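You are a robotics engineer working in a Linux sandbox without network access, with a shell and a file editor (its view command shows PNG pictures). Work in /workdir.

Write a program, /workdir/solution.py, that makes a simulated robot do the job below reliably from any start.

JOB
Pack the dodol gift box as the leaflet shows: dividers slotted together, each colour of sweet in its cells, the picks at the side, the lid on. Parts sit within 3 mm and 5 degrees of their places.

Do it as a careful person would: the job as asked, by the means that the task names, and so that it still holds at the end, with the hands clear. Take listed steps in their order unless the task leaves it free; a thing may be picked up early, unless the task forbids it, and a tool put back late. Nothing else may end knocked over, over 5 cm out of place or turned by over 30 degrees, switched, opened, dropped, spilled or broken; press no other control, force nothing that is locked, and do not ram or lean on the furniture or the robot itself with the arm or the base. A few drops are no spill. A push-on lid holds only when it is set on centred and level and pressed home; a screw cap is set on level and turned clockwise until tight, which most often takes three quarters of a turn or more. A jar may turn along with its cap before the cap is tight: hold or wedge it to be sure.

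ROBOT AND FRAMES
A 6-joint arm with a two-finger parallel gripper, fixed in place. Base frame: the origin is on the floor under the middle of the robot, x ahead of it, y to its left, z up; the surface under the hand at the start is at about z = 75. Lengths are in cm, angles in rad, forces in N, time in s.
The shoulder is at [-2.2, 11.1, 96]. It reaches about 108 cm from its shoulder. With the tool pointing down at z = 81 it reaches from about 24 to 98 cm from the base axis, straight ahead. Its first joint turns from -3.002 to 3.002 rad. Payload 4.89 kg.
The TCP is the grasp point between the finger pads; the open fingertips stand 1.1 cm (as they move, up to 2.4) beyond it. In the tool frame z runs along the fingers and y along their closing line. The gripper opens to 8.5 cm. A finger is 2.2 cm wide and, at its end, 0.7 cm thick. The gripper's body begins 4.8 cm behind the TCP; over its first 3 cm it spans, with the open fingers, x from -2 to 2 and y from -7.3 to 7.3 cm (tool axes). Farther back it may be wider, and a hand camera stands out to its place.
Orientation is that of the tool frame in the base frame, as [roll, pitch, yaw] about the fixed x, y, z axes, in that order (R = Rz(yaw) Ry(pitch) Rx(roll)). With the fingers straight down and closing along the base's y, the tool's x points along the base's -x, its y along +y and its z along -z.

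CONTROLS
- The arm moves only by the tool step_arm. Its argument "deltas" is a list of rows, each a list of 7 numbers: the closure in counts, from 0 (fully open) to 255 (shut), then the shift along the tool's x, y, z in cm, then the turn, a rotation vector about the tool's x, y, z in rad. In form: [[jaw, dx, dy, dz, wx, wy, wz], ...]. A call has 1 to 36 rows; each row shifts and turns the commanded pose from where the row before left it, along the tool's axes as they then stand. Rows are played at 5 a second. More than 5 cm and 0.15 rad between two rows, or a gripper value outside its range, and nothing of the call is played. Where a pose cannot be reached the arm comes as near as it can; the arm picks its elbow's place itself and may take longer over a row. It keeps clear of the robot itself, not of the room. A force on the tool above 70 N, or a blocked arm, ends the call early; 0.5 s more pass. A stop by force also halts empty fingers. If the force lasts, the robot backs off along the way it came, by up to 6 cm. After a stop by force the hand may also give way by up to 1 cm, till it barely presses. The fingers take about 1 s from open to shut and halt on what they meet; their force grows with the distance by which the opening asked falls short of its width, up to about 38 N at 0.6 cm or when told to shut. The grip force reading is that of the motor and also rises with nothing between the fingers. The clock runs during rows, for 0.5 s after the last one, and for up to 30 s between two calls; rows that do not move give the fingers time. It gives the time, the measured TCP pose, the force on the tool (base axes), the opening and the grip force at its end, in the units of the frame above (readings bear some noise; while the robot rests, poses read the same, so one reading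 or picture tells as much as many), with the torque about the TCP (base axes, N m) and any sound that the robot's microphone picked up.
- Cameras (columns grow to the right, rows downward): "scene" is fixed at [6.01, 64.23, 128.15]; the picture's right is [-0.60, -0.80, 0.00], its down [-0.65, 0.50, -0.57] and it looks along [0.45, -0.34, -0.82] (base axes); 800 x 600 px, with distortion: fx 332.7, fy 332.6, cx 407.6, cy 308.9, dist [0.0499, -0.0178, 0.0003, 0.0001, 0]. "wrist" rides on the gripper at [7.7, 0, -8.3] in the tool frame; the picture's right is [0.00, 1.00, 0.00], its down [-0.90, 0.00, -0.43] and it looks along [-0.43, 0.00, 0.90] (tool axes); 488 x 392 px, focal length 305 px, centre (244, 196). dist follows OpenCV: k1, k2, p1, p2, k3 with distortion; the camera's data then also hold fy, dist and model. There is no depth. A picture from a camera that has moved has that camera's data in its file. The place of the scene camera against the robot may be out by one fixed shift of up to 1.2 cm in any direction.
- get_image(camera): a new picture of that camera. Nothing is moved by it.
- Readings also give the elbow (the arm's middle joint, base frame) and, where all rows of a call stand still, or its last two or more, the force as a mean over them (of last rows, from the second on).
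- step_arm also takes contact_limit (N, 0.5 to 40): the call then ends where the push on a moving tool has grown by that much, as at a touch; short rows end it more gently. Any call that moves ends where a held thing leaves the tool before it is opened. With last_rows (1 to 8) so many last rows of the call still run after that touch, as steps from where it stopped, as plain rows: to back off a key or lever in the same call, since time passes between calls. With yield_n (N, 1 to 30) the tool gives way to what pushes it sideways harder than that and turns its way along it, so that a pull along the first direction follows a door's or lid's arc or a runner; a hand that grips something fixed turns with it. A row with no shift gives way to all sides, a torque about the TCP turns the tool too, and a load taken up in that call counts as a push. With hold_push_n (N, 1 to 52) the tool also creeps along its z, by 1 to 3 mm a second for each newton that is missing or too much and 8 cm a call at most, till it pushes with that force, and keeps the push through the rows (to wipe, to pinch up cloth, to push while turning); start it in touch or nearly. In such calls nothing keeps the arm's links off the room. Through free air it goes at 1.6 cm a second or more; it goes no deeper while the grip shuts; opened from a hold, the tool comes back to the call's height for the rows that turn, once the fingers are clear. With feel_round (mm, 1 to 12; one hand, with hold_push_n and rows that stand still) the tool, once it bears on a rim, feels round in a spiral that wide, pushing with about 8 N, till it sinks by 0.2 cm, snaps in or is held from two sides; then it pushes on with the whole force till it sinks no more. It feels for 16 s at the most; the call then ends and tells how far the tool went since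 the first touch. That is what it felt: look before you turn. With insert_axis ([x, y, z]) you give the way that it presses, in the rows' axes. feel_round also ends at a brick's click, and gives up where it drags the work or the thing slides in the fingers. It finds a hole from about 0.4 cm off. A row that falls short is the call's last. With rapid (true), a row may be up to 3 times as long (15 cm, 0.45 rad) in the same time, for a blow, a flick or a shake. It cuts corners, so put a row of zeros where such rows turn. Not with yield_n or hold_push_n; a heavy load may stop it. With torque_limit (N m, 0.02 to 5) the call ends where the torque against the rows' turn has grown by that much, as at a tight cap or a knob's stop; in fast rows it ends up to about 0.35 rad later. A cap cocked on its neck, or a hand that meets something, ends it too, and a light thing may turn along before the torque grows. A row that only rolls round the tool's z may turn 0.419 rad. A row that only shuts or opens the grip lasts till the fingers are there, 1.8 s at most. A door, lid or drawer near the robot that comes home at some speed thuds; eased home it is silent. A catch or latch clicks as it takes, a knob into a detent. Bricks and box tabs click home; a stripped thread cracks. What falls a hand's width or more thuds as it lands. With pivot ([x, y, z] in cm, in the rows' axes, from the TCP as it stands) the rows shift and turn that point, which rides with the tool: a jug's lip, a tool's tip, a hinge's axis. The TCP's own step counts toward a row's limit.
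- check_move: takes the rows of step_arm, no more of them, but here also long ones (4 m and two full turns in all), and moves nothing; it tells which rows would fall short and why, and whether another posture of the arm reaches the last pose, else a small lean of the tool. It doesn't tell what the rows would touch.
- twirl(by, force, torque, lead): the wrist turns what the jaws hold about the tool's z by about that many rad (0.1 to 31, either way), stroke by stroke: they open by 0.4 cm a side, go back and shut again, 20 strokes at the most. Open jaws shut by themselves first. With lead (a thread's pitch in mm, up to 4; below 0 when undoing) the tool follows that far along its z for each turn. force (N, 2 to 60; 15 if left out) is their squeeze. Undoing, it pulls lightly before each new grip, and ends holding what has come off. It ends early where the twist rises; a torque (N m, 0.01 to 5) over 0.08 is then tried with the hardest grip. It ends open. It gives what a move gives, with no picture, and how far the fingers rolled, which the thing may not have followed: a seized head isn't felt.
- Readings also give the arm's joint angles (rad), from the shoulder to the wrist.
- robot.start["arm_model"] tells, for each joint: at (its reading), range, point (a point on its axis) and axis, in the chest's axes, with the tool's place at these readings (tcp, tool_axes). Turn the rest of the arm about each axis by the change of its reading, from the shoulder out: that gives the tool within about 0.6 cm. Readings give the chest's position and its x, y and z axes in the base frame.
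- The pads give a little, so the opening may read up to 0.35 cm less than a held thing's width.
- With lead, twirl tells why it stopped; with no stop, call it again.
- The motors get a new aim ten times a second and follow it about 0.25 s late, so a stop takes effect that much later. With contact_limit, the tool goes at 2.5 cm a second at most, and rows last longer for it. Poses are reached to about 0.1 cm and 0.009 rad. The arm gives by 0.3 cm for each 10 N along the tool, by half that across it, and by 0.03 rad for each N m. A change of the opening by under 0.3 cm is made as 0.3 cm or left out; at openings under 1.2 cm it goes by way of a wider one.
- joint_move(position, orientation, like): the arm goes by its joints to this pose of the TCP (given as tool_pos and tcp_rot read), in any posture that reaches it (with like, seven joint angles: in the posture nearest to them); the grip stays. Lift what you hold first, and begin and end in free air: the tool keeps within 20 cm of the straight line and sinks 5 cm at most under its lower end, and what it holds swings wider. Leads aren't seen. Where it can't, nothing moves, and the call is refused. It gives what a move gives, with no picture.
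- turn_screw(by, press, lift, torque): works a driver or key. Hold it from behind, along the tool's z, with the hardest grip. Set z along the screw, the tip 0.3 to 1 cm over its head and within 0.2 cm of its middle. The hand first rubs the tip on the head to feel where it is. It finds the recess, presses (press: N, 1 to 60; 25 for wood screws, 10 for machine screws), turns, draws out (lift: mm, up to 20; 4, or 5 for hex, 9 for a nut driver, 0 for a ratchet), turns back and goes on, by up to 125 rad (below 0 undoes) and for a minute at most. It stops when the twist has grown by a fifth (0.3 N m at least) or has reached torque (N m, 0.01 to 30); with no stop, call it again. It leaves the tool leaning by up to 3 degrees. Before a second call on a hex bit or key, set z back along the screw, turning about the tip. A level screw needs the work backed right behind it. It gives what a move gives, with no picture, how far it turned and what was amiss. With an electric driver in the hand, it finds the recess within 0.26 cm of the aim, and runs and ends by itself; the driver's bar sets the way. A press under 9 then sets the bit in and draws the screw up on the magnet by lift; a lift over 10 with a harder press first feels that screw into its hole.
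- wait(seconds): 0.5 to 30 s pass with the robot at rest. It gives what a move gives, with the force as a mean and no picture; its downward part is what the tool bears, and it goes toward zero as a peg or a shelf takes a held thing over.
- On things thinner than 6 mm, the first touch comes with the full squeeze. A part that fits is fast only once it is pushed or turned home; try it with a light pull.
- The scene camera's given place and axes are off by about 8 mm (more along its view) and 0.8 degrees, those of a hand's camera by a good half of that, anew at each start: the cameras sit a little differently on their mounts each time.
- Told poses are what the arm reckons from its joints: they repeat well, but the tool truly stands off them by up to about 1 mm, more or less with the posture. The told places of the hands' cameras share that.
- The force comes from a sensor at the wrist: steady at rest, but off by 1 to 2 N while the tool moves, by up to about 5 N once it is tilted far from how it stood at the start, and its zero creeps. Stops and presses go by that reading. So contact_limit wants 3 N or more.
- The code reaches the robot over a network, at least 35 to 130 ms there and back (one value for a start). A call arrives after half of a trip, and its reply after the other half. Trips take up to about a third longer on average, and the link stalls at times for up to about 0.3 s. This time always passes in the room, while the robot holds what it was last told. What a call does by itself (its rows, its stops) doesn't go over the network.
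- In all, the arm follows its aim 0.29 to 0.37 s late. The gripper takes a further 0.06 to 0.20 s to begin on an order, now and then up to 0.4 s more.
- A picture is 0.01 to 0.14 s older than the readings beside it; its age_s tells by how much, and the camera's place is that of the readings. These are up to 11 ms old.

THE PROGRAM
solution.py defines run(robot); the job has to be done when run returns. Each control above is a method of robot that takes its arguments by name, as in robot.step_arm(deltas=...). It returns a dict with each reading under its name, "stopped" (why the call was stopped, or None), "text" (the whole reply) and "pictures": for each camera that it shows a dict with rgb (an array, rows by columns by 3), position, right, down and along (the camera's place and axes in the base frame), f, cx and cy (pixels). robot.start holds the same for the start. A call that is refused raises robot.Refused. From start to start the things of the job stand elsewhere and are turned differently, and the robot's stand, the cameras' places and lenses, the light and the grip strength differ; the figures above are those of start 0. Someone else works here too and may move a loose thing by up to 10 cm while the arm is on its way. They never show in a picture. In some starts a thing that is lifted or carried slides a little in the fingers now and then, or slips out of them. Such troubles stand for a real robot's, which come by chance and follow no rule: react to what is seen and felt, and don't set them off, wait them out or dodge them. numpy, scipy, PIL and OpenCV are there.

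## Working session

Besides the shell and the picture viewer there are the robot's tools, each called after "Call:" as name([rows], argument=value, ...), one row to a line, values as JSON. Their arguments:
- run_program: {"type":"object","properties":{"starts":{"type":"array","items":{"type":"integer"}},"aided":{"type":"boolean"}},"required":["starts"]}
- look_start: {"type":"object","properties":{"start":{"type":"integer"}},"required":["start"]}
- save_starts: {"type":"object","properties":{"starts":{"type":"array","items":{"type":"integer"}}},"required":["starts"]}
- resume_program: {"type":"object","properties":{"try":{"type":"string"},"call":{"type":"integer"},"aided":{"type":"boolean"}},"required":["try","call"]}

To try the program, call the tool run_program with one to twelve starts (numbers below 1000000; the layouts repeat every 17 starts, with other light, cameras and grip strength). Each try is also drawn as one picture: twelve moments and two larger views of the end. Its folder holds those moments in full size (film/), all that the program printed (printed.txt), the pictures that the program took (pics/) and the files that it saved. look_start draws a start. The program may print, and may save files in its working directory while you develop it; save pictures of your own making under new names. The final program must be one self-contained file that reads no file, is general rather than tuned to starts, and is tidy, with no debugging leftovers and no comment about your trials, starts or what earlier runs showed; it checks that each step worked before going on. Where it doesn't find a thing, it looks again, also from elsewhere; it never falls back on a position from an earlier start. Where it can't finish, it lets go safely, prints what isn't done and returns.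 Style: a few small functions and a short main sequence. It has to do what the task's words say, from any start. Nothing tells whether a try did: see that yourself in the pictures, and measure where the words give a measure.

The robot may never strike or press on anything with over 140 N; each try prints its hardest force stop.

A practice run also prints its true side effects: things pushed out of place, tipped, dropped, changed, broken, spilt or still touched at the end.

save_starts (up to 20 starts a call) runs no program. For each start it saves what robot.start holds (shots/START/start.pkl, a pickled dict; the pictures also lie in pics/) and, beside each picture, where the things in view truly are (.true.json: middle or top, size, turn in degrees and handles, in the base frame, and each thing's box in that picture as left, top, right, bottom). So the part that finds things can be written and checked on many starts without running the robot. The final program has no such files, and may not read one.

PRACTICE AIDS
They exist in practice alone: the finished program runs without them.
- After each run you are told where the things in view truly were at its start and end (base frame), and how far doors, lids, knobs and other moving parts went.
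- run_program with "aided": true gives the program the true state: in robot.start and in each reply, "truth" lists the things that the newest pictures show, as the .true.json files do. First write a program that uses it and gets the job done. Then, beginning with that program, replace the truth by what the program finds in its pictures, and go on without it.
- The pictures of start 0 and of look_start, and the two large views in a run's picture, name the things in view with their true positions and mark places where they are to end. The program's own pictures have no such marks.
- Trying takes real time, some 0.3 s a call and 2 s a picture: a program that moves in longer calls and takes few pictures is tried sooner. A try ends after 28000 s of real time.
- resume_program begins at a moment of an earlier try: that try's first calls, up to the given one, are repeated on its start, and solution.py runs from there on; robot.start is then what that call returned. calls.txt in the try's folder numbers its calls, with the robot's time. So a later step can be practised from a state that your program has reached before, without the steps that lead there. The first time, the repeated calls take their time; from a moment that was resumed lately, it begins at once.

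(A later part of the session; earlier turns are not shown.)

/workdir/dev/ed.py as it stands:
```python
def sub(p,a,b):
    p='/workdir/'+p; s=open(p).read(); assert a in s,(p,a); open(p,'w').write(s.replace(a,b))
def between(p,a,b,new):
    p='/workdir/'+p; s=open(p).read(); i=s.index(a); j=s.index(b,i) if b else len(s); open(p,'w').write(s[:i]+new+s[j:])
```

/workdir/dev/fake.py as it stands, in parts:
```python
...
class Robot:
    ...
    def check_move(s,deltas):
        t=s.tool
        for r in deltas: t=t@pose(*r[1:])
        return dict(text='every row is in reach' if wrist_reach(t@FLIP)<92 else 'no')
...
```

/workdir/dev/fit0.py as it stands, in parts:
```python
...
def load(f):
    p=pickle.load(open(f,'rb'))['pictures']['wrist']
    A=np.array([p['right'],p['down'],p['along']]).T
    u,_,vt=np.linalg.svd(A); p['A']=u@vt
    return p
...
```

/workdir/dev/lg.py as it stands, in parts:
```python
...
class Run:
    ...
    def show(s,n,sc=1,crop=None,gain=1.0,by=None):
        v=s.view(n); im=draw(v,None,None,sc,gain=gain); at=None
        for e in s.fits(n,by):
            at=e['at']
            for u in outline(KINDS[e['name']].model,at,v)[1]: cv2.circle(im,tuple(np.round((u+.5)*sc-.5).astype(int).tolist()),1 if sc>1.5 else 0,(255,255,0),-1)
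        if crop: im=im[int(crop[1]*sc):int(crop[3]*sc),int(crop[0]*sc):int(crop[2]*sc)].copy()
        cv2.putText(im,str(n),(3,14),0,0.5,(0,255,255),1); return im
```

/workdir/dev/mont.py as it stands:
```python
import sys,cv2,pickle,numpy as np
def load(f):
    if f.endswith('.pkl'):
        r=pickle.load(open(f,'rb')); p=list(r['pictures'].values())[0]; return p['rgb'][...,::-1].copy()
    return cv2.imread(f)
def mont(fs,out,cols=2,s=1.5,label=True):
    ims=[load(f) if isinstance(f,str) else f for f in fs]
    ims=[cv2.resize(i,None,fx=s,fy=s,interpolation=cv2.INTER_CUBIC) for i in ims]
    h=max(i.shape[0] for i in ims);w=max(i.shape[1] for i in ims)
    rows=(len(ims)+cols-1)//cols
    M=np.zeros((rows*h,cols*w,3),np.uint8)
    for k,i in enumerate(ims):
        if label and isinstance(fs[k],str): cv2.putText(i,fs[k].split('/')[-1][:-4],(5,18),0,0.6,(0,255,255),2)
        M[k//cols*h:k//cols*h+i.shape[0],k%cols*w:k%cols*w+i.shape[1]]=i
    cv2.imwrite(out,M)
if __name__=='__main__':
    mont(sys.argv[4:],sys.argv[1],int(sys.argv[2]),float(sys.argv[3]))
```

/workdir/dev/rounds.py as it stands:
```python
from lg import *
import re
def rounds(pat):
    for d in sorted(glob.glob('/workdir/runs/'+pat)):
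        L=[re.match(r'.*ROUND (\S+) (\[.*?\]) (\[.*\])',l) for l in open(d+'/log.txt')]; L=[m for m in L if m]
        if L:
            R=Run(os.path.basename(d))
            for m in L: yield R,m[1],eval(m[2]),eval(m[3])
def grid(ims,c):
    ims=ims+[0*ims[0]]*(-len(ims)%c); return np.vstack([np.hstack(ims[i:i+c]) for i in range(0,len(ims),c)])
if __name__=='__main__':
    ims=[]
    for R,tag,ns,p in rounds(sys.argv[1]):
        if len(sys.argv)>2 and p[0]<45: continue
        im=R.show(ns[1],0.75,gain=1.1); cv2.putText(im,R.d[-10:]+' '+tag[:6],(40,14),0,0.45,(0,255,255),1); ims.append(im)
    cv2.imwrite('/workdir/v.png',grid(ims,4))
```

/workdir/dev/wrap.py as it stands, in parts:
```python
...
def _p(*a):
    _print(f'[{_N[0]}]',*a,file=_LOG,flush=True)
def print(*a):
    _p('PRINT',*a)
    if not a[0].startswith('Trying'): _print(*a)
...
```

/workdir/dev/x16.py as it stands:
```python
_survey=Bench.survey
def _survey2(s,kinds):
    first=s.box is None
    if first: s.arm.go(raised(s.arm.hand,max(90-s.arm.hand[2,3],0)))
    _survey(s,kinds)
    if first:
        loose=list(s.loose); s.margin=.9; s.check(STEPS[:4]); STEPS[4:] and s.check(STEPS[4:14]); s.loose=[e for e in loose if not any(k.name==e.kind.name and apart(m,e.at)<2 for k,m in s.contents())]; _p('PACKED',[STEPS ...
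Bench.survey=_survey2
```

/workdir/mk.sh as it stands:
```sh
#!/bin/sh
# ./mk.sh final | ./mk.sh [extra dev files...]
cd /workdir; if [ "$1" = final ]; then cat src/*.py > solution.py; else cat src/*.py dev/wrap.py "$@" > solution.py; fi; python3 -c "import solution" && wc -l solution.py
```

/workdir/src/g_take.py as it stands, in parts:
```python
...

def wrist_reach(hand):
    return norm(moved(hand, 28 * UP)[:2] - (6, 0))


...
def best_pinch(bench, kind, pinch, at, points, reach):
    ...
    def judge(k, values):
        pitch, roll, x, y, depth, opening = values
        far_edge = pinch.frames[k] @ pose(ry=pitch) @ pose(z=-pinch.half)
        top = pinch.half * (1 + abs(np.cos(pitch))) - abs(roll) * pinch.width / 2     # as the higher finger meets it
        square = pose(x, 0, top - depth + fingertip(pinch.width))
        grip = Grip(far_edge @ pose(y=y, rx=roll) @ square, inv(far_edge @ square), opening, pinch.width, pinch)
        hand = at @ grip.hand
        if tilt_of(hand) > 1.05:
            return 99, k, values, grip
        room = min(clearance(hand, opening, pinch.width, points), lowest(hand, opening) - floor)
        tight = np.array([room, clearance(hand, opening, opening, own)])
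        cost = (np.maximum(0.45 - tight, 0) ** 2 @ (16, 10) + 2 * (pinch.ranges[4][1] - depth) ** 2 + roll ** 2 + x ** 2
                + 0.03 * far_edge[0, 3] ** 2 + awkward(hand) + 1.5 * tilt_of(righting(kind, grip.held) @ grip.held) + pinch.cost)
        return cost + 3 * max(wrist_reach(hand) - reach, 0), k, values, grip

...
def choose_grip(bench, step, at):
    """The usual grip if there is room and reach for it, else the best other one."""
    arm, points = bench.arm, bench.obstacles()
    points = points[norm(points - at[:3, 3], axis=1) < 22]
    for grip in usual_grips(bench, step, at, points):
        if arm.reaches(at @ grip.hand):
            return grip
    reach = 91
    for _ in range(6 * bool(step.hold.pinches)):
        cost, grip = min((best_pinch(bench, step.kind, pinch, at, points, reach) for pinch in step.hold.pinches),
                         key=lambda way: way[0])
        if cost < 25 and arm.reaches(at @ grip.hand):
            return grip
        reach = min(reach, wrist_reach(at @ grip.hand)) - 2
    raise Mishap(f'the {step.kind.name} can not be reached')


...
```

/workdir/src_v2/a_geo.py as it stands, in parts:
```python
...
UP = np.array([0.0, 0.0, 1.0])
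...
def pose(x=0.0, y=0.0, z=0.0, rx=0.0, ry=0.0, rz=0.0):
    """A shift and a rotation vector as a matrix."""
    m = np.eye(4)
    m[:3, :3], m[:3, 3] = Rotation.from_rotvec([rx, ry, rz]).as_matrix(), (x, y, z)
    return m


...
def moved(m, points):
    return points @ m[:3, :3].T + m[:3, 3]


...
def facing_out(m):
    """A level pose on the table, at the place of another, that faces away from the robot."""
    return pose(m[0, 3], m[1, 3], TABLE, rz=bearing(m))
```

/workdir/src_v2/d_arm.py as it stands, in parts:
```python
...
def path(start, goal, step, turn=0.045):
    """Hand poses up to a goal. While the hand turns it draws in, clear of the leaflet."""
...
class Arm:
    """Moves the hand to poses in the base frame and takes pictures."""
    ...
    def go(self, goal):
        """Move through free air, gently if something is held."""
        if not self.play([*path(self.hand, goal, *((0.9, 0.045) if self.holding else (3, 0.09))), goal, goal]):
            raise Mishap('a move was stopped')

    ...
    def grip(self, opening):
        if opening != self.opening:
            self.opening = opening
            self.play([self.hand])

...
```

```bash
cd /workdir && cat > dev/x21.py <<'EOF'
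def run(robot):
    arm=Arm(robot)
    arm.go(pose(40,0,105)); arm.go(pose(38,-6,90))
    why={}
    for (x,y) in ((27.8,-7.7),(31,-7.7),(25,5),(29,10),(27,20),(25,-15)):
        _p('place',x,y)
        for z in (0,8):
          for lean in (0,0.1,0.2,0.3,0.45):
            s=''
            for turn in np.radians(np.arange(-150,151,50)):
                goal=facing_out(pose(x,y))@pose(z=0.9)@pose(ry=lean)@pose(rz=turn)@pose(z=2.3+z)
                rows=arm.rows(path(arm.hand,goal,8,0.2))
                t=robot.check_move(deltas=rows)['text']
                ok='every row is in reach' in t
                s+='o' if ok else '.'
                if not ok and len(why)<12 and (lean,z) not in why: why[lean,z]=t
            _p('  z',z,'lean',lean,s)
    for k,v in why.items(): _p(k,v[:700])
EOF
./mk.sh dev/x21.py
```

```text
1364 solution.py
```

Call:
run_program(starts=[100])

```text
start 100: the program ran to its end; ended at 50 s after 422 calls; force stops 0; side effects: none; picture: runs/034_start100/film.png
truly, at the start (base frame, cm): 
truly, at the end (base frame, cm):
```

```bash
cd /workdir && cat runs/034_start100/log.txt | cut -c1-900
```

```text
[0] place 27.8 -7.7
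[0]   z 0 lean 0 .......
[0]   z 0 lean 0.1 .......
[0]   z 0 lean 0.2 oooooo.
[0]   z 0 lean 0.3 ooooooo
[0]   z 0 lean 0.45 ooooooo
[0]   z 8 lean 0 oooooo.
[0]   z 8 lean 0.1 oooooo.
[0]   z 8 lean 0.2 oooooo.
[0]   z 8 lean 0.3 ooooooo
[0]   z 8 lean 0.45 ooooooo
[0] place 31 -7.7
[0]   z 0 lean 0 .......
[0]   z 0 lean 0.1 oooooo.
[0]   z 0 lean 0.2 ooooooo
[0]   z 0 lean 0.3 ooooooo
[0]   z 0 lean 0.45 ooooooo
[0]   z 8 lean 0 oooooo.
[0]   z 8 lean 0.1 oooooo.
[0]   z 8 lean 0.2 ooooooo
[0]   z 8 lean 0.3 ooooooo
[0]   z 8 lean 0.45 ooooooo
[0] place 25 5
[0]   z 0 lean 0 .......
[0]   z 0 lean 0.1 .......
[0]   z 0 lean 0.2 .......
[0]   z 0 lean 0.3 ooooooo
[0]   z 0 lean 0.45 ooooooo
[0]   z 8 lean 0 .......
[0]   z 8 lean 0.1 oo.ooo.
[0]   z 8 lean 0.2 ooooooo
[0]   z 8 lean 0.3 ooooooo
[0]   z 8 lean 0.45 ooooooo
[0] place 29 10
[0]   z 0 lean 0 .......
[0]   z 0 lean 0.1 ooooooo
[0]   z 0 lean 0.2 ooooooo
[0]   z 0 lean 0.3 ooooooo
[0]   z 0 lean 0.45 ooooooo
[0]   z 8 lean 0 ooooooo
[0]   z 8 lean 0.1 ooooooo
[0]   z 8 lean 0.2 ooooooo
[0]   z 8 lean 0.3 ooooooo
[0]   z 8 lean 0.45 ooooooo
[0] place 27 20
[0]   z 0 lean 0 ooooooo
[0]   z 0 lean 0.1 ooooooo
[0]   z 0 lean 0.2 ooooooo
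[0]   z 0 lean 0.3 ooooooo
[0]   z 0 lean 0.45 ooooooo
[0]   z 8 lean 0 ooooooo
[0]   z 8 lean 0.1 ooooooo
[0]   z 8 lean 0.2 ooooooo
[0]   z 8 lean 0.3 ooooooo
[0]   z 8 lean 0.45 ooooooo
[0] place 25 -15
[0]   z 0 lean 0 .......
[0]   z 0 lean 0.1 oooooo.
[0]   z 0 lean 0.2 oooooo.
[0]   z 0 lean 0.3 oooooo.
[0]   z 0 lean 0.45 ooooooo
[0]   z 8 lean 0 oooooo.
[0]   z 8 lean 0.1 oooooo.
[0]   z 8 lean 0.2 oooooo.
[0]   z 8 lean 0.3 ooooooo
[0]   z 8 lean 0.45 ooooooo
[0] (0, 0) would fall short: row 12, 13, 14, 15 (row 12: the arm would meet the robot's body; short by 1.1 cm and 0.209 rad; another posture of the arm reaches the last pose)
[0] (0.1, 0) would fall short: row 14, 15 (row 14: the arm would meet the robot's body; short by 0.7 cm and 0.14 rad; no clear posture reaches the last pose from here; it does with the tool turned by [0.244, 0.07, -0.017] rad about the base axes)
[0] (0.2, 0) would fall short: row 12 (row 12: joint 6 at its end (1 is at the shoulder); short by 0.6 cm and 0.087 rad; another posture of the arm reaches the last pose)
[0] (0, 8) would fall short: row 12 (row 12: joint 6 at its end (1 is at the shoulder); short by 1.0 cm and 0.192 rad; another posture of the arm reaches the last pose)
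[0] (0.1, 8) would fall short: row 12 (row 12: joint 6 at its end (1 is at the shoulder); short by 0.7 cm and 0.122 rad; another posture of the arm reaches the last pose)
[0] (0.2, 8) would fall short: row 12 (row 12: joint 6 at its end (1 is at the shoulder); short by 0.3 cm and 0.052 rad; another posture of the arm reaches the last pose)
[0] (0.3, 0) would fall short: row 11 (row 11: joint 6 at its end (1 is at the shoulder); short by 0.6 cm and 0.052 rad; another posture of the arm reaches the last pose)
```

```bash
cd /workdir && PYTHONPATH=dev python3 - <<'EOF'
from ed import *
p='src/g_take.py'
sub(p,'''def wrist_reach(hand):
    return norm(moved(hand, 28 * UP)[:2] - (6, 0))
''','''def stretch(hand):
    """How far the wrist is from the middle of its reach, toward the robot or away from it."""
    return abs(norm(moved(hand, 28 * UP)[:2] - (6, 0)) - 60)
''')
sub(p,'return cost + 3 * max(wrist_reach(hand) - reach, 0), k, values, grip','return cost + 3 * max(stretch(hand) - reach, 0), k, values, grip')
sub(p,'    reach = 91\n','    reach = 31\n')
sub(p,'reach = min(reach, wrist_reach(at @ grip.hand)) - 2','reach = min(reach, stretch(at @ grip.hand)) - 2')
EOF
grep -n wrist_reach src/* dev/wrap.py; ./mk.sh dev/x16.py
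```

```text
1355 solution.py
```

Call:
resume_program(try="033_start100", call=472, aided=true)

```text
start 100: the program ran to its end; ended at 1366 s after 303 calls; force stops 0; side effects: none; picture: runs/035_start100/film.png
truly, at the start (base frame, cm): 
truly, at the end (base frame, cm): red gift box middle [59.6, 19.2, 77.0], turned -80.0 degrees; slotted card divider middle [62.1, 20.9, 76.4], turned -80.0 degrees; slotted card divider middle [56.6, 19.9, 76.4], turned -80.0 degrees; slotted card divider middle [59.9, 17.6, 76.4], turned -170.0 degrees; slotted card divider middle [58.9, 23.3, 76.4], turned -170.0 degrees; brown soursop sweet middle [54.8, 13.9, 76.9], turned -81.0 degrees; brown soursop sweet middle [59.4, 20.4, 76.9], turned 42.0 degrees; brown soursop sweet middle [63.9, 27.1, 76.9], turned 40.0 degrees; green pandan sweet middle [52.8, 24.9, 76.9], turned -80.0 degrees; green pandan sweet middle [60.4, 14.9, 76.9], turned -82.0 degrees; green pandan sweet middle [65.0, 21.5, 76.9], turned -81.0 degrees; purple yam sweet middle [53.8, 19.4, 76.9], turned 160.0 degrees; purple yam sweet middle [58.3, 26.1, 76.9], turned -80.0 degrees; purple yam sweet middle [66.1, 16.0, 76.9], turned -79.0 degrees; bamboo pick packet middle [61.1, 10.8, 76.2], turned -170.0 degrees; window lid middle [59.6, 19.2, 79.5], turned 101.0 degrees
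The box is packed.
```

```bash
cd /workdir && cut -c1-230 runs/035_start100/log.txt | grep -v "fit \|error" | head -70; python3 dev/verdict.py '035_*'
```

```text
[0] work_on ======= #0 up t 0
[21] survey lid 66,-11 0.96; up 63,19 0.93; up 60,17 0.84; up 57,20 0.80; up 67,-9 0.69; up 67,1 0.47; packet 37,3 0.97; packet 59,22 0.77; packet 58,17 0.75; brown 64,27 0.74; brown 55,14 0.72; brown 60,21 0.72; brown 52,23 0.47;
[39]   LOW 0.11 (-0.06 -0.07 0.27 | -27.4 16.2 60.1)
[39]   LOW 0.07 (0.02 0.24 0.31 | -13.9 -3.1 5.1)
[39]   LOW 0.08 (0.09 -0.66 0.45 | -18.0 -20.6 6.1)
[39]   LOW 0.57 (-1.57 -0.31 -1.59 | 0.3 -0.3 0.1)
[39] PACKED [0, 1, 2, 3, 4, 5, 6, 7, 8, 9]
[39] work_on ======= #10 purple t 973.9
[52] examine purple lead 27.8,-7.7,0.0 y56 t0 0.78 [42, 47, 52]: 27.8,-7.7,-0.0 y56 t1 0.79 <err 0.13 0.05 -0.01 y-64 t0>
[59] choose_grip CUP hand 28.3,-7.6,2.7 y-12 t17 open 4.89 held (0.34 0.00 -2.67 | -10.0 -15.0 67.0) room 3.92
[64] grip 3.10 gap 3.74 33.6N
[65] pick held (0.31 -0.09 -2.69 | -10.5 -14.7 67.3)
[65] stand_aside 
[69]   STOP stopped in row 11: the force on the tool changed by as much  t 1022.0 [39.99, 19.21, 77.71] F [0.7, 0.0, 2.1] T [0.04, 0.05, 0.0] gap 3.74
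[72] lay at 39.6,18.9,0.0 y93 t0
[72] work_on ======= #10 purple t 1025.7
[82] examine purple lead 39.6,18.9,0.0 y93 t0 0.00 [76, 79, 82]: 39.6,19.0,-0.0 y92 t0 0.78 <err 0.08 0.09 -0.02 y-29 t0>
[83] choose_grip usual hand 39.6,19.0,3.1 y62 t0 open 4.70 held (0.00 -0.00 -3.12 | 0.0 0.0 -90.0) room 4.20
[89] grip 3.30 gap 3.78 24.5N
[91] pick held (0.02 -0.12 -3.08 | 0.7 -0.3 -90.1)
[91] place 
[104]   STOP stopped in row 12: the force on the tool changed by as much  t 1074.3 [66.51, 15.8, 79.11] F [0.4, 0.0, 1.3] T [0.01, 0.07, 0.01] gap 3.78
[117] work_on ======= #11 purple t 1089.3
[126] examine purple lead 65.2,37.3,0.8 y92 t1 0.67 [120, 123, 126]: 65.2,37.3,0.8 y92 t1 0.67 <err 0.07 0.06 -0.03 y-147 t0>
[127] choose_grip usual hand 65.2,37.3,3.9 y32 t1 open 4.70 held (-0.00 -0.00 -3.12 | -0.0 -0.0 -180.0) room 1.89
[133] grip 3.30 gap 3.78 23.6N
[135] pick held (0.06 -0.09 -3.10 | 1.7 0.6 -179.1)
[135] place 
[157] work_on ======= #12 purple t 1147.3
[166] examine purple lead 73.5,21.2,-0.0 y64 t1 0.76 [160, 163, 166]: 73.5,21.2,-0.0 y-56 t1 0.76 <err 0.06 0.01 -0.02 y-176 t0>
[167] choose_grip usual hand 73.4,21.2,3.1 y34 t1 open 4.70 held (0.00 -0.00 -3.12 | 0.0 0.0 -90.0) room 1.58
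[173] grip 3.30 gap 3.74 21.8N
[175] pick held (0.06 -0.10 -3.07 | 0.1 0.1 -90.0)
[175] place 
[200] work_on ======= #13 packet t 1208.9
[209] work_on ======= #13 packet t 1218.5
[218] examine packet lead 36.9,2.8,-0.0 y9 t0 0.98 [212, 215, 218]: 36.9,2.8,-0.0 y9 t0 0.98 <err 0.06 0.08 -0.02 y-171 t0>
[219] choose_grip usual hand 36.9,2.8,3.4 y9 t0 open 3.50 held (0.00 0.00 -3.42 | 0.0 0.0 0.0) room 9.00
[225] grip 1.25 gap 1.56 16.7N
[227] pick held (-0.03 -0.10 -3.53 | 0.1 -0.7 -0.0)
[227] place 
[252] work_on ======= #14 lid t 1281.8
[261] work_on ======= #14 lid t 1290.8
[270] examine lid lead 66.4,-10.7,0.8 y90 t0 0.91 [264, 267, 270]: 66.4,-10.7,0.8 y90 t0 0.91 <err -0.00 0.05 0.03 y-90 t0>
[271] choose_grip usual hand 66.4,-9.6,5.8 y-90 t0 open 2.80 held (1.20 -0.00 -5.02 | -0.0 -0.0 -180.0) room 7.87
[277] grip 0.00 gap 0.59 36.8N
[279] pick held (1.43 -0.11 -4.91 | 0.4 -0.1 -179.8)
[279] place 
[289]   STOP stopped in row 6: the force on the tool changed by as much a t 1348.2 [59.79, 17.96, 82.34] F [0.9, -0.5, 2.0] T [0.13, 0.08, -0.01] gap 0.59
[289] feel short 1.03 z 7.34 F [0.9, -0.5, 2.0]
[302] PRINT The box is packed.
[303] real 392 cpu 73
035_start100 worst 0.23 cm 2 deg OK | The box is packed.
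```

```bash
cd /workdir && cut -c1-200 runs/033_start105/log.txt | sed -n 1,130p
```

```text
[0] work_on ======= #0 up t 0
[20]   fit calibrate box [14, 16, 18, 20] 0.89 moved (1.17 0.20 0.00 | 0.0 0.0 -0.5)
[20]   fit calibrate box [14, 16, 18, 20] 0.89 moved (-0.33 0.20 0.00 | 0.0 0.0 -0.5)
[20]   fit calibrate box [14, 16, 18, 20] 0.70 moved (1.84 -0.20 0.00 | 0.0 0.0 -0.7)
[20]   fit calibrate box [14, 16, 18, 20] 0.70 moved (0.34 -0.20 0.00 | 0.0 0.0 -0.7)
[20]   fit calibrate box [14, 16, 18, 20] 0.70 moved (-1.16 -0.20 0.00 | 0.0 0.0 -0.7)
[20] survey lid 75,-21 0.93; up 57,39 0.90; up 65,39 0.84; up 61,39 0.83; up 69,39 0.82; up 76,-19 0.60; packet 51,-8 0.99; packet 94,-0 0.65; packet 60,35 0.64; brown 61,-13 0.76; brown 74,47 0.68; b
[20] work_on ======= #0 up t 46.7
[29] examine up lead 56.5,38.6,0.7 y90 t1 0.87 [23, 26, 29]: 56.5,38.6,0.8 y90 t1 0.87 <err 0.03 -0.07 -0.05 y-90 t0>; 60.9,38.7,0.1 y91 t9 0.72 <err 0.25 -0.04 -0.67 y-90 t0>; 64.7,38.6,2.2 y92 t171 
[30] choose_grip usual hand 56.5,37.8,4.0 y90 t1 open 2.00 held (0.80 -0.00 -3.27 | -0.0 -0.0 -180.0) room 1.62
[32]   fit pick up [23, 26, 29, 32] 0.85 moved (0.00 0.01 0.01 | 0.1 0.1 -0.0)
[32]   fit pick up [32] 0.86 moved (0.04 0.00 0.00 | -0.0 -0.0 0.0)
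[36] grip 0.00 gap 0.27 23.5N
[38]   fit in_hand up [38] 0.93 moved (-0.28 0.06 0.00 | -0.0 0.0 0.1)
[38] pick held (1.07 -0.07 -3.36 | -0.3 -0.1 -179.8)
[38] place 
[41]   fit in_hand up [41] 0.95 moved (0.18 0.02 0.00 | -0.0 -0.0 -0.1)
[41]   fit track_box box [41] 0.93 moved (-0.02 -0.05 0.00 | 0.0 0.0 0.1)
[45]   fit in_hand up [45] 0.93 moved (-0.20 0.00 0.00 | -0.0 0.0 -0.0)
[45]   fit track_box box [45] 0.88 moved (0.00 -0.00 0.00 | 0.0 0.0 0.0)
[49]   STOP stopped in row 16: the force on the tool changed by as much  t 140.6 [76.05, 2.98, 79.88] F [-0.8, 0.0, 1.6] T [-0.03, -0.08, -0.02] gap 0.32
[49] rock_down z 4.88 F [-0.8, 0.0, 1.6]
[50]   STOP stopped in row 3: the force on the tool changed by as much a t 141.8 [76.06, 2.98, 79.88] F [-0.4, 0.3, 1.4] T [-0.03, 0.02, -0.03] gap 0.32
[50] feel short 1.33 z 4.88 F [-0.4, 0.3, 1.4]
[53]   fit in_hand up [53] 0.94 moved (0.23 -0.00 0.00 | -0.0 0.0 -0.3)
[53]   fit track_box box [53] 0.93 moved (0.02 0.07 0.00 | 0.0 0.0 -0.0)
[57]   fit in_hand up [57] 0.96 moved (0.00 0.01 0.00 | -0.0 0.0 -0.1)
[57]   fit track_box box [57] 0.89 moved (-0.06 0.37 0.00 | 0.0 0.0 -1.3)
[61]   STOP stopped in row 7: the force on the tool changed by as much a t 173.3 [76.16, 2.85, 79.88] F [-0.6, 0.4, 1.8] T [-0.02, -0.07, -0.02] gap 0.32
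[61] rock_down z 4.88 F [-0.6, 0.4, 1.8]
[62]   STOP stopped in row 3: the force on the tool changed by as much a t 174.5 [76.17, 2.79, 79.88] F [0.1, 0.2, 0.7] T [-0.05, 0.01, -0.04] gap 0.32
[62] feel short 1.34 z 4.88 F [0.1, 0.2, 0.7]
[65]   fit in_hand up [65] 0.95 moved (-0.00 0.00 -0.00 | -0.0 -0.0 -0.0)
[65]   fit track_box box [65] 0.93 moved (-0.30 0.60 0.00 | 0.0 0.0 -2.4)
[69]   fit in_hand up [69] 0.96 moved (0.00 0.00 0.00 | 0.0 0.0 -0.0)
[69]   fit track_box box [69] 0.92 moved (-0.06 0.36 0.00 | 0.0 0.0 -1.5)
[73]   STOP stopped in row 29: the force on the tool changed by as much  t 210.4 [76.22, 1.6, 79.72] F [-0.2, 0.4, 1.7] T [-0.04, 0.13, -0.01] gap 0.32
[73] rock_down z 4.72 F [-0.2, 0.4, 1.7]
[74]   STOP stopped in row 2: the force on the tool changed by as much a t 211.5 [76.22, 1.6, 79.72] F [-0.1, 0.4, 0.1] T [-0.05, -0.02, -0.01] gap 0.32
[74] feel short 1.17 z 4.72 F [-0.1, 0.4, 0.1]
[75] MISHAP in place the divider did not go in
[75] PRINT Trying again: the divider did not go in.
[75] recover 
[76] stand_aside 
[80]   STOP stopped in row 10: the force on the tool changed by as much  t 228.3 [48.12, 4.37, 78.89] F [-0.1, 0.1, 0.3] T [-0.02, -0.01, 0.0] gap 0.27
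[80] feel short 0.74 z 3.89 F [-0.1, 0.1, 0.3]
[83] lay at 49.0,4.4,0.5 y-175 t0
[83] work_on ======= #0 up t 232.2
[93]   fit track_box box [87, 90, 93] 0.85 moved (-0.03 0.61 0.00 | 0.0 0.0 -3.0)
[93] examine up lead 77.2,1.4,0.4 y174 t0 0.00 [87, 90, 93]: 
[102] examine up lead 49.0,4.4,0.5 y-175 t0 0.00 [96, 99, 102]: 49.0,4.3,-0.0 y-174 t1 0.82 <err 0.09 -0.10 -0.00 y-174 t0>
[103] choose_grip usual hand 48.2,4.2,3.3 y6 t1 open 2.00 held (0.80 -0.00 -3.27 | -0.0 -0.0 -180.0) room 2.61
[105]   fit pick up [96, 99, 102, 105] 0.82 moved (-0.00 -0.01 0.02 | 0.0 -0.1 -0.0)
[105]   fit pick up [105] 0.94 moved (-0.04 -0.01 0.00 | -0.0 0.0 -0.0)
[109] grip 0.00 gap 0.27 23.3N
[111]   fit in_hand up [111] 0.91 moved (0.01 0.09 0.00 | -0.0 0.0 0.2)
[111] pick held (0.86 -0.07 -3.36 | 0.0 -0.0 -179.9)
[111] place 
[113]   fit in_hand up [113] 0.97 moved (0.01 0.02 0.00 | -0.0 -0.0 -0.0)
[113]   fit track_box box [113] 0.93 moved (0.01 -0.02 0.00 | 0.0 0.0 -0.1)
[117]   fit in_hand up [117] 0.96 moved (-0.00 0.00 0.00 | -0.0 -0.0 -0.1)
[117]   fit track_box box [117] 0.92 moved (-0.02 -0.02 0.00 | 0.0 0.0 0.1)
[121] rock_down z 4.31 F [0.0, 0.4, 0.3]
[135]   fit track_box box [129, 132, 135] 0.86 moved (-0.05 0.04 0.00 | 0.0 0.0 0.1)
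[135] error up #0 0.19 sure 0.90 (0.02 0.01 -0.09 | 0.0 0.3 0.2)<true 0.04 0.00 z76.4 turn 0 t0>
[135] work_on ======= #1 up t 334.2
[144] examine up lead 60.5,38.6,0.7 y90 t1 0.88 [138, 141, 144]: 60.5,38.6,0.8 y90 t1 0.88 <err 0.02 -0.07 -0.05 y-90 t0>; 68.7,38.6,2.2 y92 t171 0.67 <err 0.31 -0.07 -0.61 y-90 t180>; 64.6,38.6,2.1 y
[145] choose_grip usual hand 60.5,37.8,4.0 y90 t1 open 2.00 held (0.80 -0.00 -3.27 | -0.0 -0.0 -180.0) room 1.64
[147]   fit pick up [138, 141, 144, 147] 0.85 moved (-0.00 0.02 0.06 | 0.0 0.3 -0.1)
[147]   fit pick up [147] 0.86 moved (0.03 0.00 0.00 | 0.0 -0.0 -0.0)
[151] grip 0.00 gap 0.32 22.9N
[153]   fit in_hand up [153] 0.93 moved (-0.31 0.11 0.00 | -0.0 0.0 0.1)
[153] pick held (1.06 -0.09 -3.35 | -0.6 -0.1 -179.9)
[153] place 
[154]   STOP stopped in row 26: the held thing left the tool; the command t 372.9 [65.83, 18.3, 83.87] F [0.4, 0.1, 0.2] T [-0.03, 0.05, -0.01] gap 0.0
[154] MISHAP in place a move was stopped
[154] PRINT Trying again: a move was stopped.
[154] recover 
[157] work_on ======= #1 up t 376.7
[167] examine up lead 66.8,18.7,5.5 y-152 t0 0.00 [161, 164, 167]: 65.4,20.3,0.4 y33 t100 0.87 <err 0.00 -0.12 0.14 y-147 t90>
[168] choose_grip EDGES hand 65.9,19.5,2.5 y33 t0 open 2.75 held (0.00 1.00 -2.26 | 90.0 0.0 0.0) room 1.27
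[173]   STOP stopped in row 3: the force on the tool changed by as much a t 407.0 [65.93, 19.51, 77.47] F [0.4, 0.6, 0.2] T [-0.06, 0.06, 0.01] gap 2.81
[173] feel short 0.61 z 2.47 F [0.4, 0.6, 0.2]
[174] grip 1.70 gap 2.0 18.3N
[175] pick held (-0.06 0.91 -2.29 | 89.7 -0.1 0.1)
[175] lay_on_corner 
[179]   STOP stopped in row 11: the force on the tool changed by as much  t 425.3 [83.0, 7.63, 81.54] F [0.4, 0.1, 1.0] T [0.0, 0.03, 0.01] gap 2.0
[179] feel short 0.25 z 6.54 F [0.4, 0.1, 1.0]
[182] lay at 83.7,8.2,4.3 y-53 t90
[182] work_on ======= #1 up t 429.7
[192]   fit track_box box [186, 189, 192] 0.82 moved (0.01 0.03 0.00 | 0.0 0.0 -0.0)
[192] examine up lead 83.7,8.2,4.3 y-53 t90 0.00 [186, 189, 192]: 83.8,8.1,4.1 y-53 t86 0.89 <err 0.02 -0.03 0.12 y127 t90>
[193] choose_grip FACES hand 81.2,7.3,6.1 y-51 t54 open 3.57 held (1.05 0.00 -3.09 | 0.0 -2.7 0.0) room 1.19
[198] grip 0.00 gap 0.32 23.2N
[199] pick held (0.99 -0.18 -3.21 | -0.6 -2.8 -0.1)
[199] stand_aside 
[204]   STOP stopped in row 9: the force on the tool changed by as much a t 482.7 [56.29, 3.7, 79.03] F [0.1, 0.6, 0.1] T [-0.08, 0.02, -0.02] gap 0.27
[204] feel short 0.98 z 4.03 F [0.1, 0.6, 0.1]
[207] lay at 56.4,4.5,0.8 y94 t0
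[207] work_on ======= #1 up t 487.0
[217] examine up lead 56.4,4.5,0.8 y94 t0 0.00 [211, 214, 217]: 56.2,4.4,0.1 y94 t10 0.74 <err -0.11 -0.14 0.09 y-86 t0>
[218] choose_grip usual hand 55.7,3.5,3.3 y94 t10 open 2.00 held (0.80 -0.00 -3.27 | -0.0 -0.0 -180.0) room 3.72
[220]   fit pick up [211, 214, 217, 220] 0.75 moved (-0.01 -0.01 -0.06 | 0.1 0.5 -0.1)
[220]   fit pick up [220] 0.71 moved (0.00 -0.00 0.00 | 0.0 0.0 -0.0)
[224] grip 0.00 gap 0.27 23.7N
[226]   fit in_hand up [226] 0.86 moved (-0.23 0.06 -0.00 | -0.0 0.0 0.0)
[226] pick held (1.02 -0.09 -3.28 | 0.0 -0.4 179.9)
[226] place 
[229]   fit in_hand up [229] 0.95 moved (0.17 0.00 0.00 | -0.0 -0.0 0.1)
[229]   fit track_box box [229] 0.91 moved (0.00 -0.01 0.00 | 0.0 0.0 0.0)
[233]   fit in_hand up [233] 0.95 moved (-0.14 -0.00 0.00 | 0.0 -0.0 -0.0)
[233]   fit track_box box [233] 0.86 moved (-0.06 0.04 0.00 | 0.0 0.0 -0.2)
[234]   STOP stopped in row 3: the force on the tool changed by as much a t 539.0 [76.9, 6.68, 80.78] F [0.1, 0.4, 0.8] T [-0.07, 0.05, 0.01] gap 0.27
[237]   STOP stopped in row 25: the force on the tool changed by as much  t 560.4 [76.92, 6.62, 79.8] F [0.2, 0.0, 0.4] T [-0.08, -0.01, -0.03] gap 0.32
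[237] rock_down z 4.80 F [0.2, 0.0, 0.4]
[238]   STOP stopped in row 3: the force on the tool changed by as much a t 561.5 [76.92, 6.66, 79.8] F [-0.1, 0.4, 0.1] T [-0.06, 0.0, -0.01] gap 0.32
[238] feel short 1.32 z 4.80 F [-0.1, 0.4, 0.1]
[241]   fit in_hand up [241] 0.85 moved (0.15 0.01 0.00 | -0.0 -0.0 -0.2)
[241]   fit track_box box [241] 0.91 moved (0.08 -0.17 0.00 | 0.0 0.0 -0.6)
[245]   fit in_hand up [245] 0.84 moved (-0.00 0.00 0.00 | 0.0 0.0 0.0)
[245]   fit track_box box [245] 0.87 moved (0.01 0.40 0.00 | 0.0 0.0 -1.6)
[249]   STOP stopped in row 30: the force on the tool changed by as much  t 596.5 [76.98, 6.48, 79.79] F [-0.2, 0.5, 1.0] T [-0.03, -0.02, 0.0] gap 0.27
[249] rock_down z 4.79 F [-0.2, 0.5, 1.0]
[250]   STOP stopped in row 3: the force on the tool changed by as much a t 597.7 [77.03, 6.43, 79.78] F [0.1, 0.9, 1.1] T [-0.04, 0.09, -0.04] gap 0.27
[250] feel short 1.31 z 4.78 F [0.1, 0.9, 1.1]
[253]   fit in_hand up [253] 0.86 moved (0.00 0.00 -0.00 | -0.0 0.0 -0.1)
[253]   fit track_box box [253] 0.92 moved (-0.02 0.63 0.00 | 0.0 0.0 -2.5)
[256]   STOP stopped in row 11: the force on the tool changed by as much  t 609.2 [77.12, 5.87, 81.28] F [-0.1, 2.7, 0.4] T [0.08, -0.08, 0.21] gap 0.32
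[257]   fit in_hand up [257] 0.86 moved (-0.00 0.04 0.00 | 0.0 0.0 0.4)
[257]   fit track_box box [257] 0.93 moved (-0.00 0.08 0.00 | 0.0 0.0 -0.1)
```

```bash
cd /workdir && cat dev/lg.py | head -50; cat dev/t21.py; cat > dev/t34.py <<'EOF'
import sys,pickle,numpy as np
sys.path.insert(0,'/workdir/dev')
L=pickle.load(open(f'/workdir/runs/{sys.argv[1]}/log.pkl','rb'))
a,b=int(sys.argv[2]),int(sys.argv[3])
V={v['n']:v for v in L['views']}
for e in L['ev']:
    if a<=e['n']<=b and e['by'] in('in_hand','track_box'):
        v=V[e['views'][-1]]; T=v['truth'] or []
        nm='red gift' if e['name']=='box' else 'slotted'
        c=e['at']@np.array([0,0,2 if e['name']=='box' else 1,1])
        T=[t for t in T if t['name'].startswith(nm)]
        if not T: continue
        q=min(T,key=lambda q:np.linalg.norm(c[:3]-q['centre']))
        print(e['n'],e['by'],np.round(c[:3],2),f"{np.degrees(np.arctan2(e['at'][1,0],e['at'][0,0])):.1f}",'true',q['centre'],q['yaw'],q['tilt'],'err',np.round(c[:3]-q['centre'],2),'hand',np.round(v['hand'][:3,3],2))
EOF
python3 dev/t34.py 033_start105 36 125;python3 dev/t34.py 033_start105 224 275
```

```text
from lib import *
import json
KINDS={'box':BOX,'lid':LID,'packet':PACKET,'up':SLOTS_UP,'down':SLOTS_DOWN,'top':TOP_EDGE,**SWEETS}
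class Run:
    def __init__(s,d):
        s.d=glob.glob(f'/workdir/runs/{d}')[0]; L=pickle.load(open(s.d+'/log.pkl','rb')); s.V={v['n']:v for v in L['views']}; s.ev=L['ev']
        fs=sorted(glob.glob(s.d+'/pics/*_wrist.png'),key=lambda f:int(os.path.basename(f).split('_')[0]))[1:]; s.F={n:f[:-4] for n,f in zip(s.V,fs)}
        if len(fs)!=len(s.V): print('pics',len(fs),len(s.V))
        s.cam=Camera(); s.cam.mount,s.cam.gain=L['views'][-1]['mount'],L['views'][-1]['gain']
    def view(s,n):
        f=s.F[n]; p=json.load(open(f+'.json')); p['rgb']=cv2.imread(f+'.png')[...,::-1]
        v=View(p,s.V[n]['gap'],s.cam); v.truth=s.V[n]['truth']; v.n=n; return v
    def fits(s,n,by=None): return [e for e in s.ev if e['n']==n and (by is None or e['by']==by)]
    def show(s,n,sc=1,crop=None,gain=1.0,by=None):
        v=s.view(n); im=draw(v,None,None,sc,gain=gain); at=None
        for e in s.fits(n,by):
            at=e['at']
            for u in outline(KINDS[e['name']].model,at,v)[1]: cv2.circle(im,tuple(np.round((u+.5)*sc-.5).astype(int).tolist()),1 if sc>1.5 else 0,(255,255,0),-1)
        if crop: im=im[int(crop[1]*sc):int(crop[3]*sc),int(crop[0]*sc):int(crop[2]*sc)].copy()
        cv2.putText(im,str(n),(3,14),0,0.5,(0,255,255),1); return im
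from rounds import *
R=Run(sys.argv[1]); n=int(sys.argv[2]); es=[e for e in R.ev if e['n']==n and e['by']=='examine']
ims=[]
for k in es[0]['views']:
    v=R.view(k); im=draw(v,None,None,2)
    for e,c in zip(es,[(255,255,0),(0,255,0),(255,0,255),(0,0,255)]):
        for u in outline(KINDS[e['name']].model,e['at'],v)[1]: cv2.circle(im,tuple(np.round((u+.5)*2-.5).astype(int).tolist()),1,c,-1)
    c=np.round(v.pixels(moved(es[0]['at'],np.array([[0,0,1.]])))[0]*2).astype(int); w=int(sys.argv[3]) if len(sys.argv)>3 else 250
    im=cv2.copyMakeBorder(im,w,w,w,w,0)[c[1]:c[1]+2*w,c[0]:c[0]+2*w]; ims.append(im)
cv2.imwrite('/workdir/v.png',np.hstack(ims))
38 in_hand [56.39 38.8  81.44] -90.0 true [56.4, 38.7, 81.5] -90.0 1 err [-0.01  0.1  -0.06] hand [56.28 37.72 83.79]
41 in_hand [76.81  2.92 81.43] 179.9 true [76.8, 3.0, 81.4] 180.0 0 err [ 0.01 -0.08  0.03] hand [75.92  3.   83.78]
41 track_box [75.83  5.82 77.  ] 179.8 true [75.8, 5.9, 77.0] 180.0 0 err [ 0.03 -0.08  0.  ] hand [75.92  3.   83.78]
45 in_hand [77.21  2.9  78.99] 179.8 true [77.0, 3.0, 79.0] 180.0 0 err [ 0.21 -0.1  -0.01] hand [76.11  2.99 81.35]
45 track_box [75.83  5.82 77.  ] 179.8 true [75.8, 5.9, 77.0] 180.0 0 err [ 0.03 -0.08  0.  ] hand [76.11  2.99 81.35]
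53 in_hand [76.87  2.91 81.5 ] 179.2 true [76.8, 2.9, 81.4] 179.0 7 err [0.07 0.01 0.1 ] hand [76.01  3.   83.85]
53 track_box [75.81  5.75 77.  ] 179.8 true [75.8, 5.8, 77.0] 180.0 0 err [ 0.01 -0.05  0.  ] hand [76.01  3.   83.85]
57 in_hand [77.02  2.9  79.01] 179.8 true [77.0, 3.0, 78.9] -180.0 7 err [ 0.02 -0.1   0.11] hand [76.14  2.99 81.36]
57 track_box [75.87  5.38 77.  ] 178.4 true [75.8, 5.4, 77.0] 178.0 0 err [ 0.07 -0.02  0.  ] hand [76.14  2.99 81.36]
65 in_hand [77.08  2.54 81.51] 178.6 true [77.0, 2.6, 81.4] 179.0 7 err [ 0.08 -0.06  0.11] hand [76.22  2.67 83.86]
65 track_box [76.15  4.78 77.  ] 176.0 true [76.1, 4.8, 77.0] 176.0 0 err [ 0.05 -0.02  0.  ] hand [76.22  2.67 83.86]
69 in_hand [77.17  1.82 79.01] 176.2 true [77.1, 1.9, 78.9] 176.0 7 err [ 0.07 -0.08  0.11] hand [76.32  1.97 81.37]
69 track_box [76.18  4.41 77.  ] 174.5 true [76.1, 4.5, 77.0] 175.0 0 err [ 0.08 -0.09  0.  ] hand [76.32  1.97 81.37]
93 track_box [76.15  3.8  77.  ] 171.5 true [76.1, 3.9, 77.0] 172.0 0 err [ 0.05 -0.1   0.  ] hand [76.22  2.43 93.03]
111 in_hand [48.96  4.25 81.53] -174.4 true [48.9, 4.3, 81.5] -174.0 1 err [ 0.06 -0.05  0.03] hand [48.1   4.26 83.9 ]
113 in_hand [76.94  0.84 81.45] 171.8 true [76.9, 0.9, 81.4] 172.0 0 err [ 0.04 -0.06  0.05] hand [76.11  1.05 83.81]
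113 track_box [76.14  3.82 77.  ] 171.4 true [76.1, 3.9, 77.0] 172.0 0 err [ 0.04 -0.08  0.  ] hand [76.11  1.05 83.81]
117 in_hand [76.96  0.83 78.95] 171.4 true [76.9, 0.9, 78.9] 171.0 0 err [ 0.06 -0.07  0.05] hand [76.14  1.05 81.31]
117 track_box [76.17  3.84 77.  ] 171.5 true [76.1, 3.9, 77.0] 172.0 0 err [ 0.07 -0.06  0.  ] hand [76.14  1.05 81.31]
226 in_hand [55.85  4.45 81.6 ] -85.9 true [55.8, 4.4, 81.6] -86.0 10 err [ 0.05  0.05 -0.  ] hand [55.43  3.42 83.83]
229 in_hand [77.68  6.38 81.57] 171.6 true [77.6, 6.4, 81.5] 172.0 1 err [ 0.08 -0.02  0.07] hand [76.85  6.61 83.84]
229 track_box [76.19  3.78 77.  ] 171.6 true [76.1, 3.9, 77.0] 172.0 0 err [ 0.09 -0.12  0.  ] hand [76.85  6.61 83.84]
233 in_hand [78.05  6.38 79.08] 171.7 true [77.9, 6.5, 79.0] 172.0 1 err [ 0.15 -0.12  0.08] hand [77.07  6.63 81.35]
233 track_box [76.25  3.73 77.  ] 171.5 true [76.2, 3.8, 77.0] 172.0 0 err [ 0.05 -0.07  0.  ] hand [77.07  6.63 81.35]
241 in_hand [77.72  6.41 81.53] 171.1 true [77.7, 6.5, 81.4] 171.0 7 err [ 0.02 -0.09  0.13] hand [76.9   6.66 83.8 ]
241 track_box [76.19  3.91 77.  ] 170.9 true [76.1, 4.0, 77.0] 171.0 0 err [ 0.09 -0.09  0.  ] hand [76.9   6.66 83.8 ]
245 in_hand [77.87  6.53 79.02] 171.0 true [77.8, 6.6, 78.9] 171.0 7 err [ 0.07 -0.07  0.12] hand [77.04  6.79 81.29]
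245 track_box [76.12  3.52 77.  ] 169.3 true [76.1, 3.6, 77.0] 169.0 0 err [ 0.02 -0.08  0.  ] hand [77.04  6.79 81.29]
253 in_hand [77.9   6.05 81.44] 169.2 true [77.8, 6.1, 81.3] 169.0 7 err [ 0.1  -0.05  0.14] hand [77.1   6.33 83.72]
253 track_box [76.02  2.9  77.  ] 166.8 true [76.0, 3.0, 77.0] 167.0 0 err [ 0.02 -0.1   0.  ] hand [77.1   6.33 83.72]
257 in_hand [77.93  5.57 78.98] 167.9 true [77.9, 5.7, 78.9] 169.0 7 err [ 0.03 -0.13  0.08] hand [77.14  5.89 81.25]
257 track_box [76.    2.82 77.  ] 166.7 true [76.0, 2.9, 77.0] 167.0 0 err [-0.   -0.08  0.  ] hand [77.14  5.89 81.25]
275 track_box [75.98  2.08 77.  ] 166.5 true [75.9, 2.2, 77.0] 167.0 0 err [ 0.08 -0.12  0.  ] hand [76.79  4.11 92.99]
```

```bash
cd /workdir/dev && cat rounds.py | head -30; cat lib.py | head -40; rm -f ../v.png; cat > t35.py <<'EOF'
from rounds import *
R=Run(sys.argv[1]); ims=[R.show(int(n),2,(144,0,344,392)) for n in sys.argv[2:]]
cv2.imwrite('/workdir/v.png',np.hstack(ims))
EOF
python3 t35.py 033_start105 38 41 45 53
```

```text
from lg import *
import re
def rounds(pat):
    for d in sorted(glob.glob('/workdir/runs/'+pat)):
        L=[re.match(r'.*ROUND (\S+) (\[.*?\]) (\[.*\])',l) for l in open(d+'/log.txt')]; L=[m for m in L if m]
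        if L:
            R=Run(os.path.basename(d))
            for m in L: yield R,m[1],eval(m[2]),eval(m[3])
def grid(ims,c):
    ims=ims+[0*ims[0]]*(-len(ims)%c); return np.vstack([np.hstack(ims[i:i+c]) for i in range(0,len(ims),c)])
if __name__=='__main__':
    ims=[]
    for R,tag,ns,p in rounds(sys.argv[1]):
        if len(sys.argv)>2 and p[0]<45: continue
        im=R.show(ns[1],0.75,gain=1.1); cv2.putText(im,R.d[-10:]+' '+tag[:6],(40,14),0,0.45,(0,255,255),1); ims.append(im)
    cv2.imwrite('/workdir/v.png',grid(ims,4))
import sys,glob,pickle,time,os
for f in sorted(glob.glob('/workdir/src/[a-z]_*.py')): exec(compile(open(f).read(),f,'exec'))
sys.path.insert(0,'/workdir/dev')
from mont import mont
NOM=np.eye(4); NOM[:3,:3]=np.array([[0,1,0],[-0.9023,0,-0.4311],[-0.4311,0,0.9023]]).T; NOM[:3,3]=[7.7,0,-8.3]
def tool_of(r):
    m=pose(*r['tool_pos']); m[:3,:3]=Rotation.from_euler('xyz',r['tcp_rot']).as_matrix(); return m@pose(ry=np.pi)
_Camera=Camera
def Camera(): return _Camera(inv(NOM)@FLIP)
def view(f,cam,gap=None):
    r=pickle.load(open(f,'rb')); v=View(r['pictures']['wrist'],r['arm']['finger_gap'] if 'arm' in r else gap,cam)
    v.truth=r.get('truth'); v.name=f; return v
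def tpose(t):
    h=t['size'][2]/2
    return pose(*t['centre'],0,0,np.radians(t['yaw']))@pose(z=-h)
def truths(views):
    T=[]
    for v in views:
        for t in v.truth or []:
            if not any(q['name']==t['name'] and norm(np.subtract(q['centre'],t['centre']))<1 for q in T): T.append(t)
    return T
def draw(v,model,at,s=2,crop=None,gain=1.0):
    im=cv2.resize(np.clip(v.raw*v.camera.gain*gain,0,255).astype(np.uint8)[...,::-1].copy(),None,fx=s,fy=s,interpolation=cv2.INTER_CUBIC)
    if model is not None:
        pts,uv,n,c=outline(model,at,v)
        for u in uv: cv2.circle(im,tuple(np.round((u+.5)*s-.5).astype(int).tolist()),1,(255,255,0),-1)
    if crop:
        c=np.round(v.pixels(moved(at,np.array([[0,0,1.5]])))[0]*s).astype(int); k=int(crop*s)
        im=cv2.copyMakeBorder(im,k,k,k,k,0); c=np.clip(c,0,[488*s,392*s]); im=im[c[1]:c[1]+2*k,c[0]:c[0]+2*k]
    return im
DIRS=[d for d in sorted(glob.glob('/workdir/runs/00[89]_*')) if not d.endswith('32')]
np.set_printoptions(suppress=True,linewidth=160,precision=3)
```

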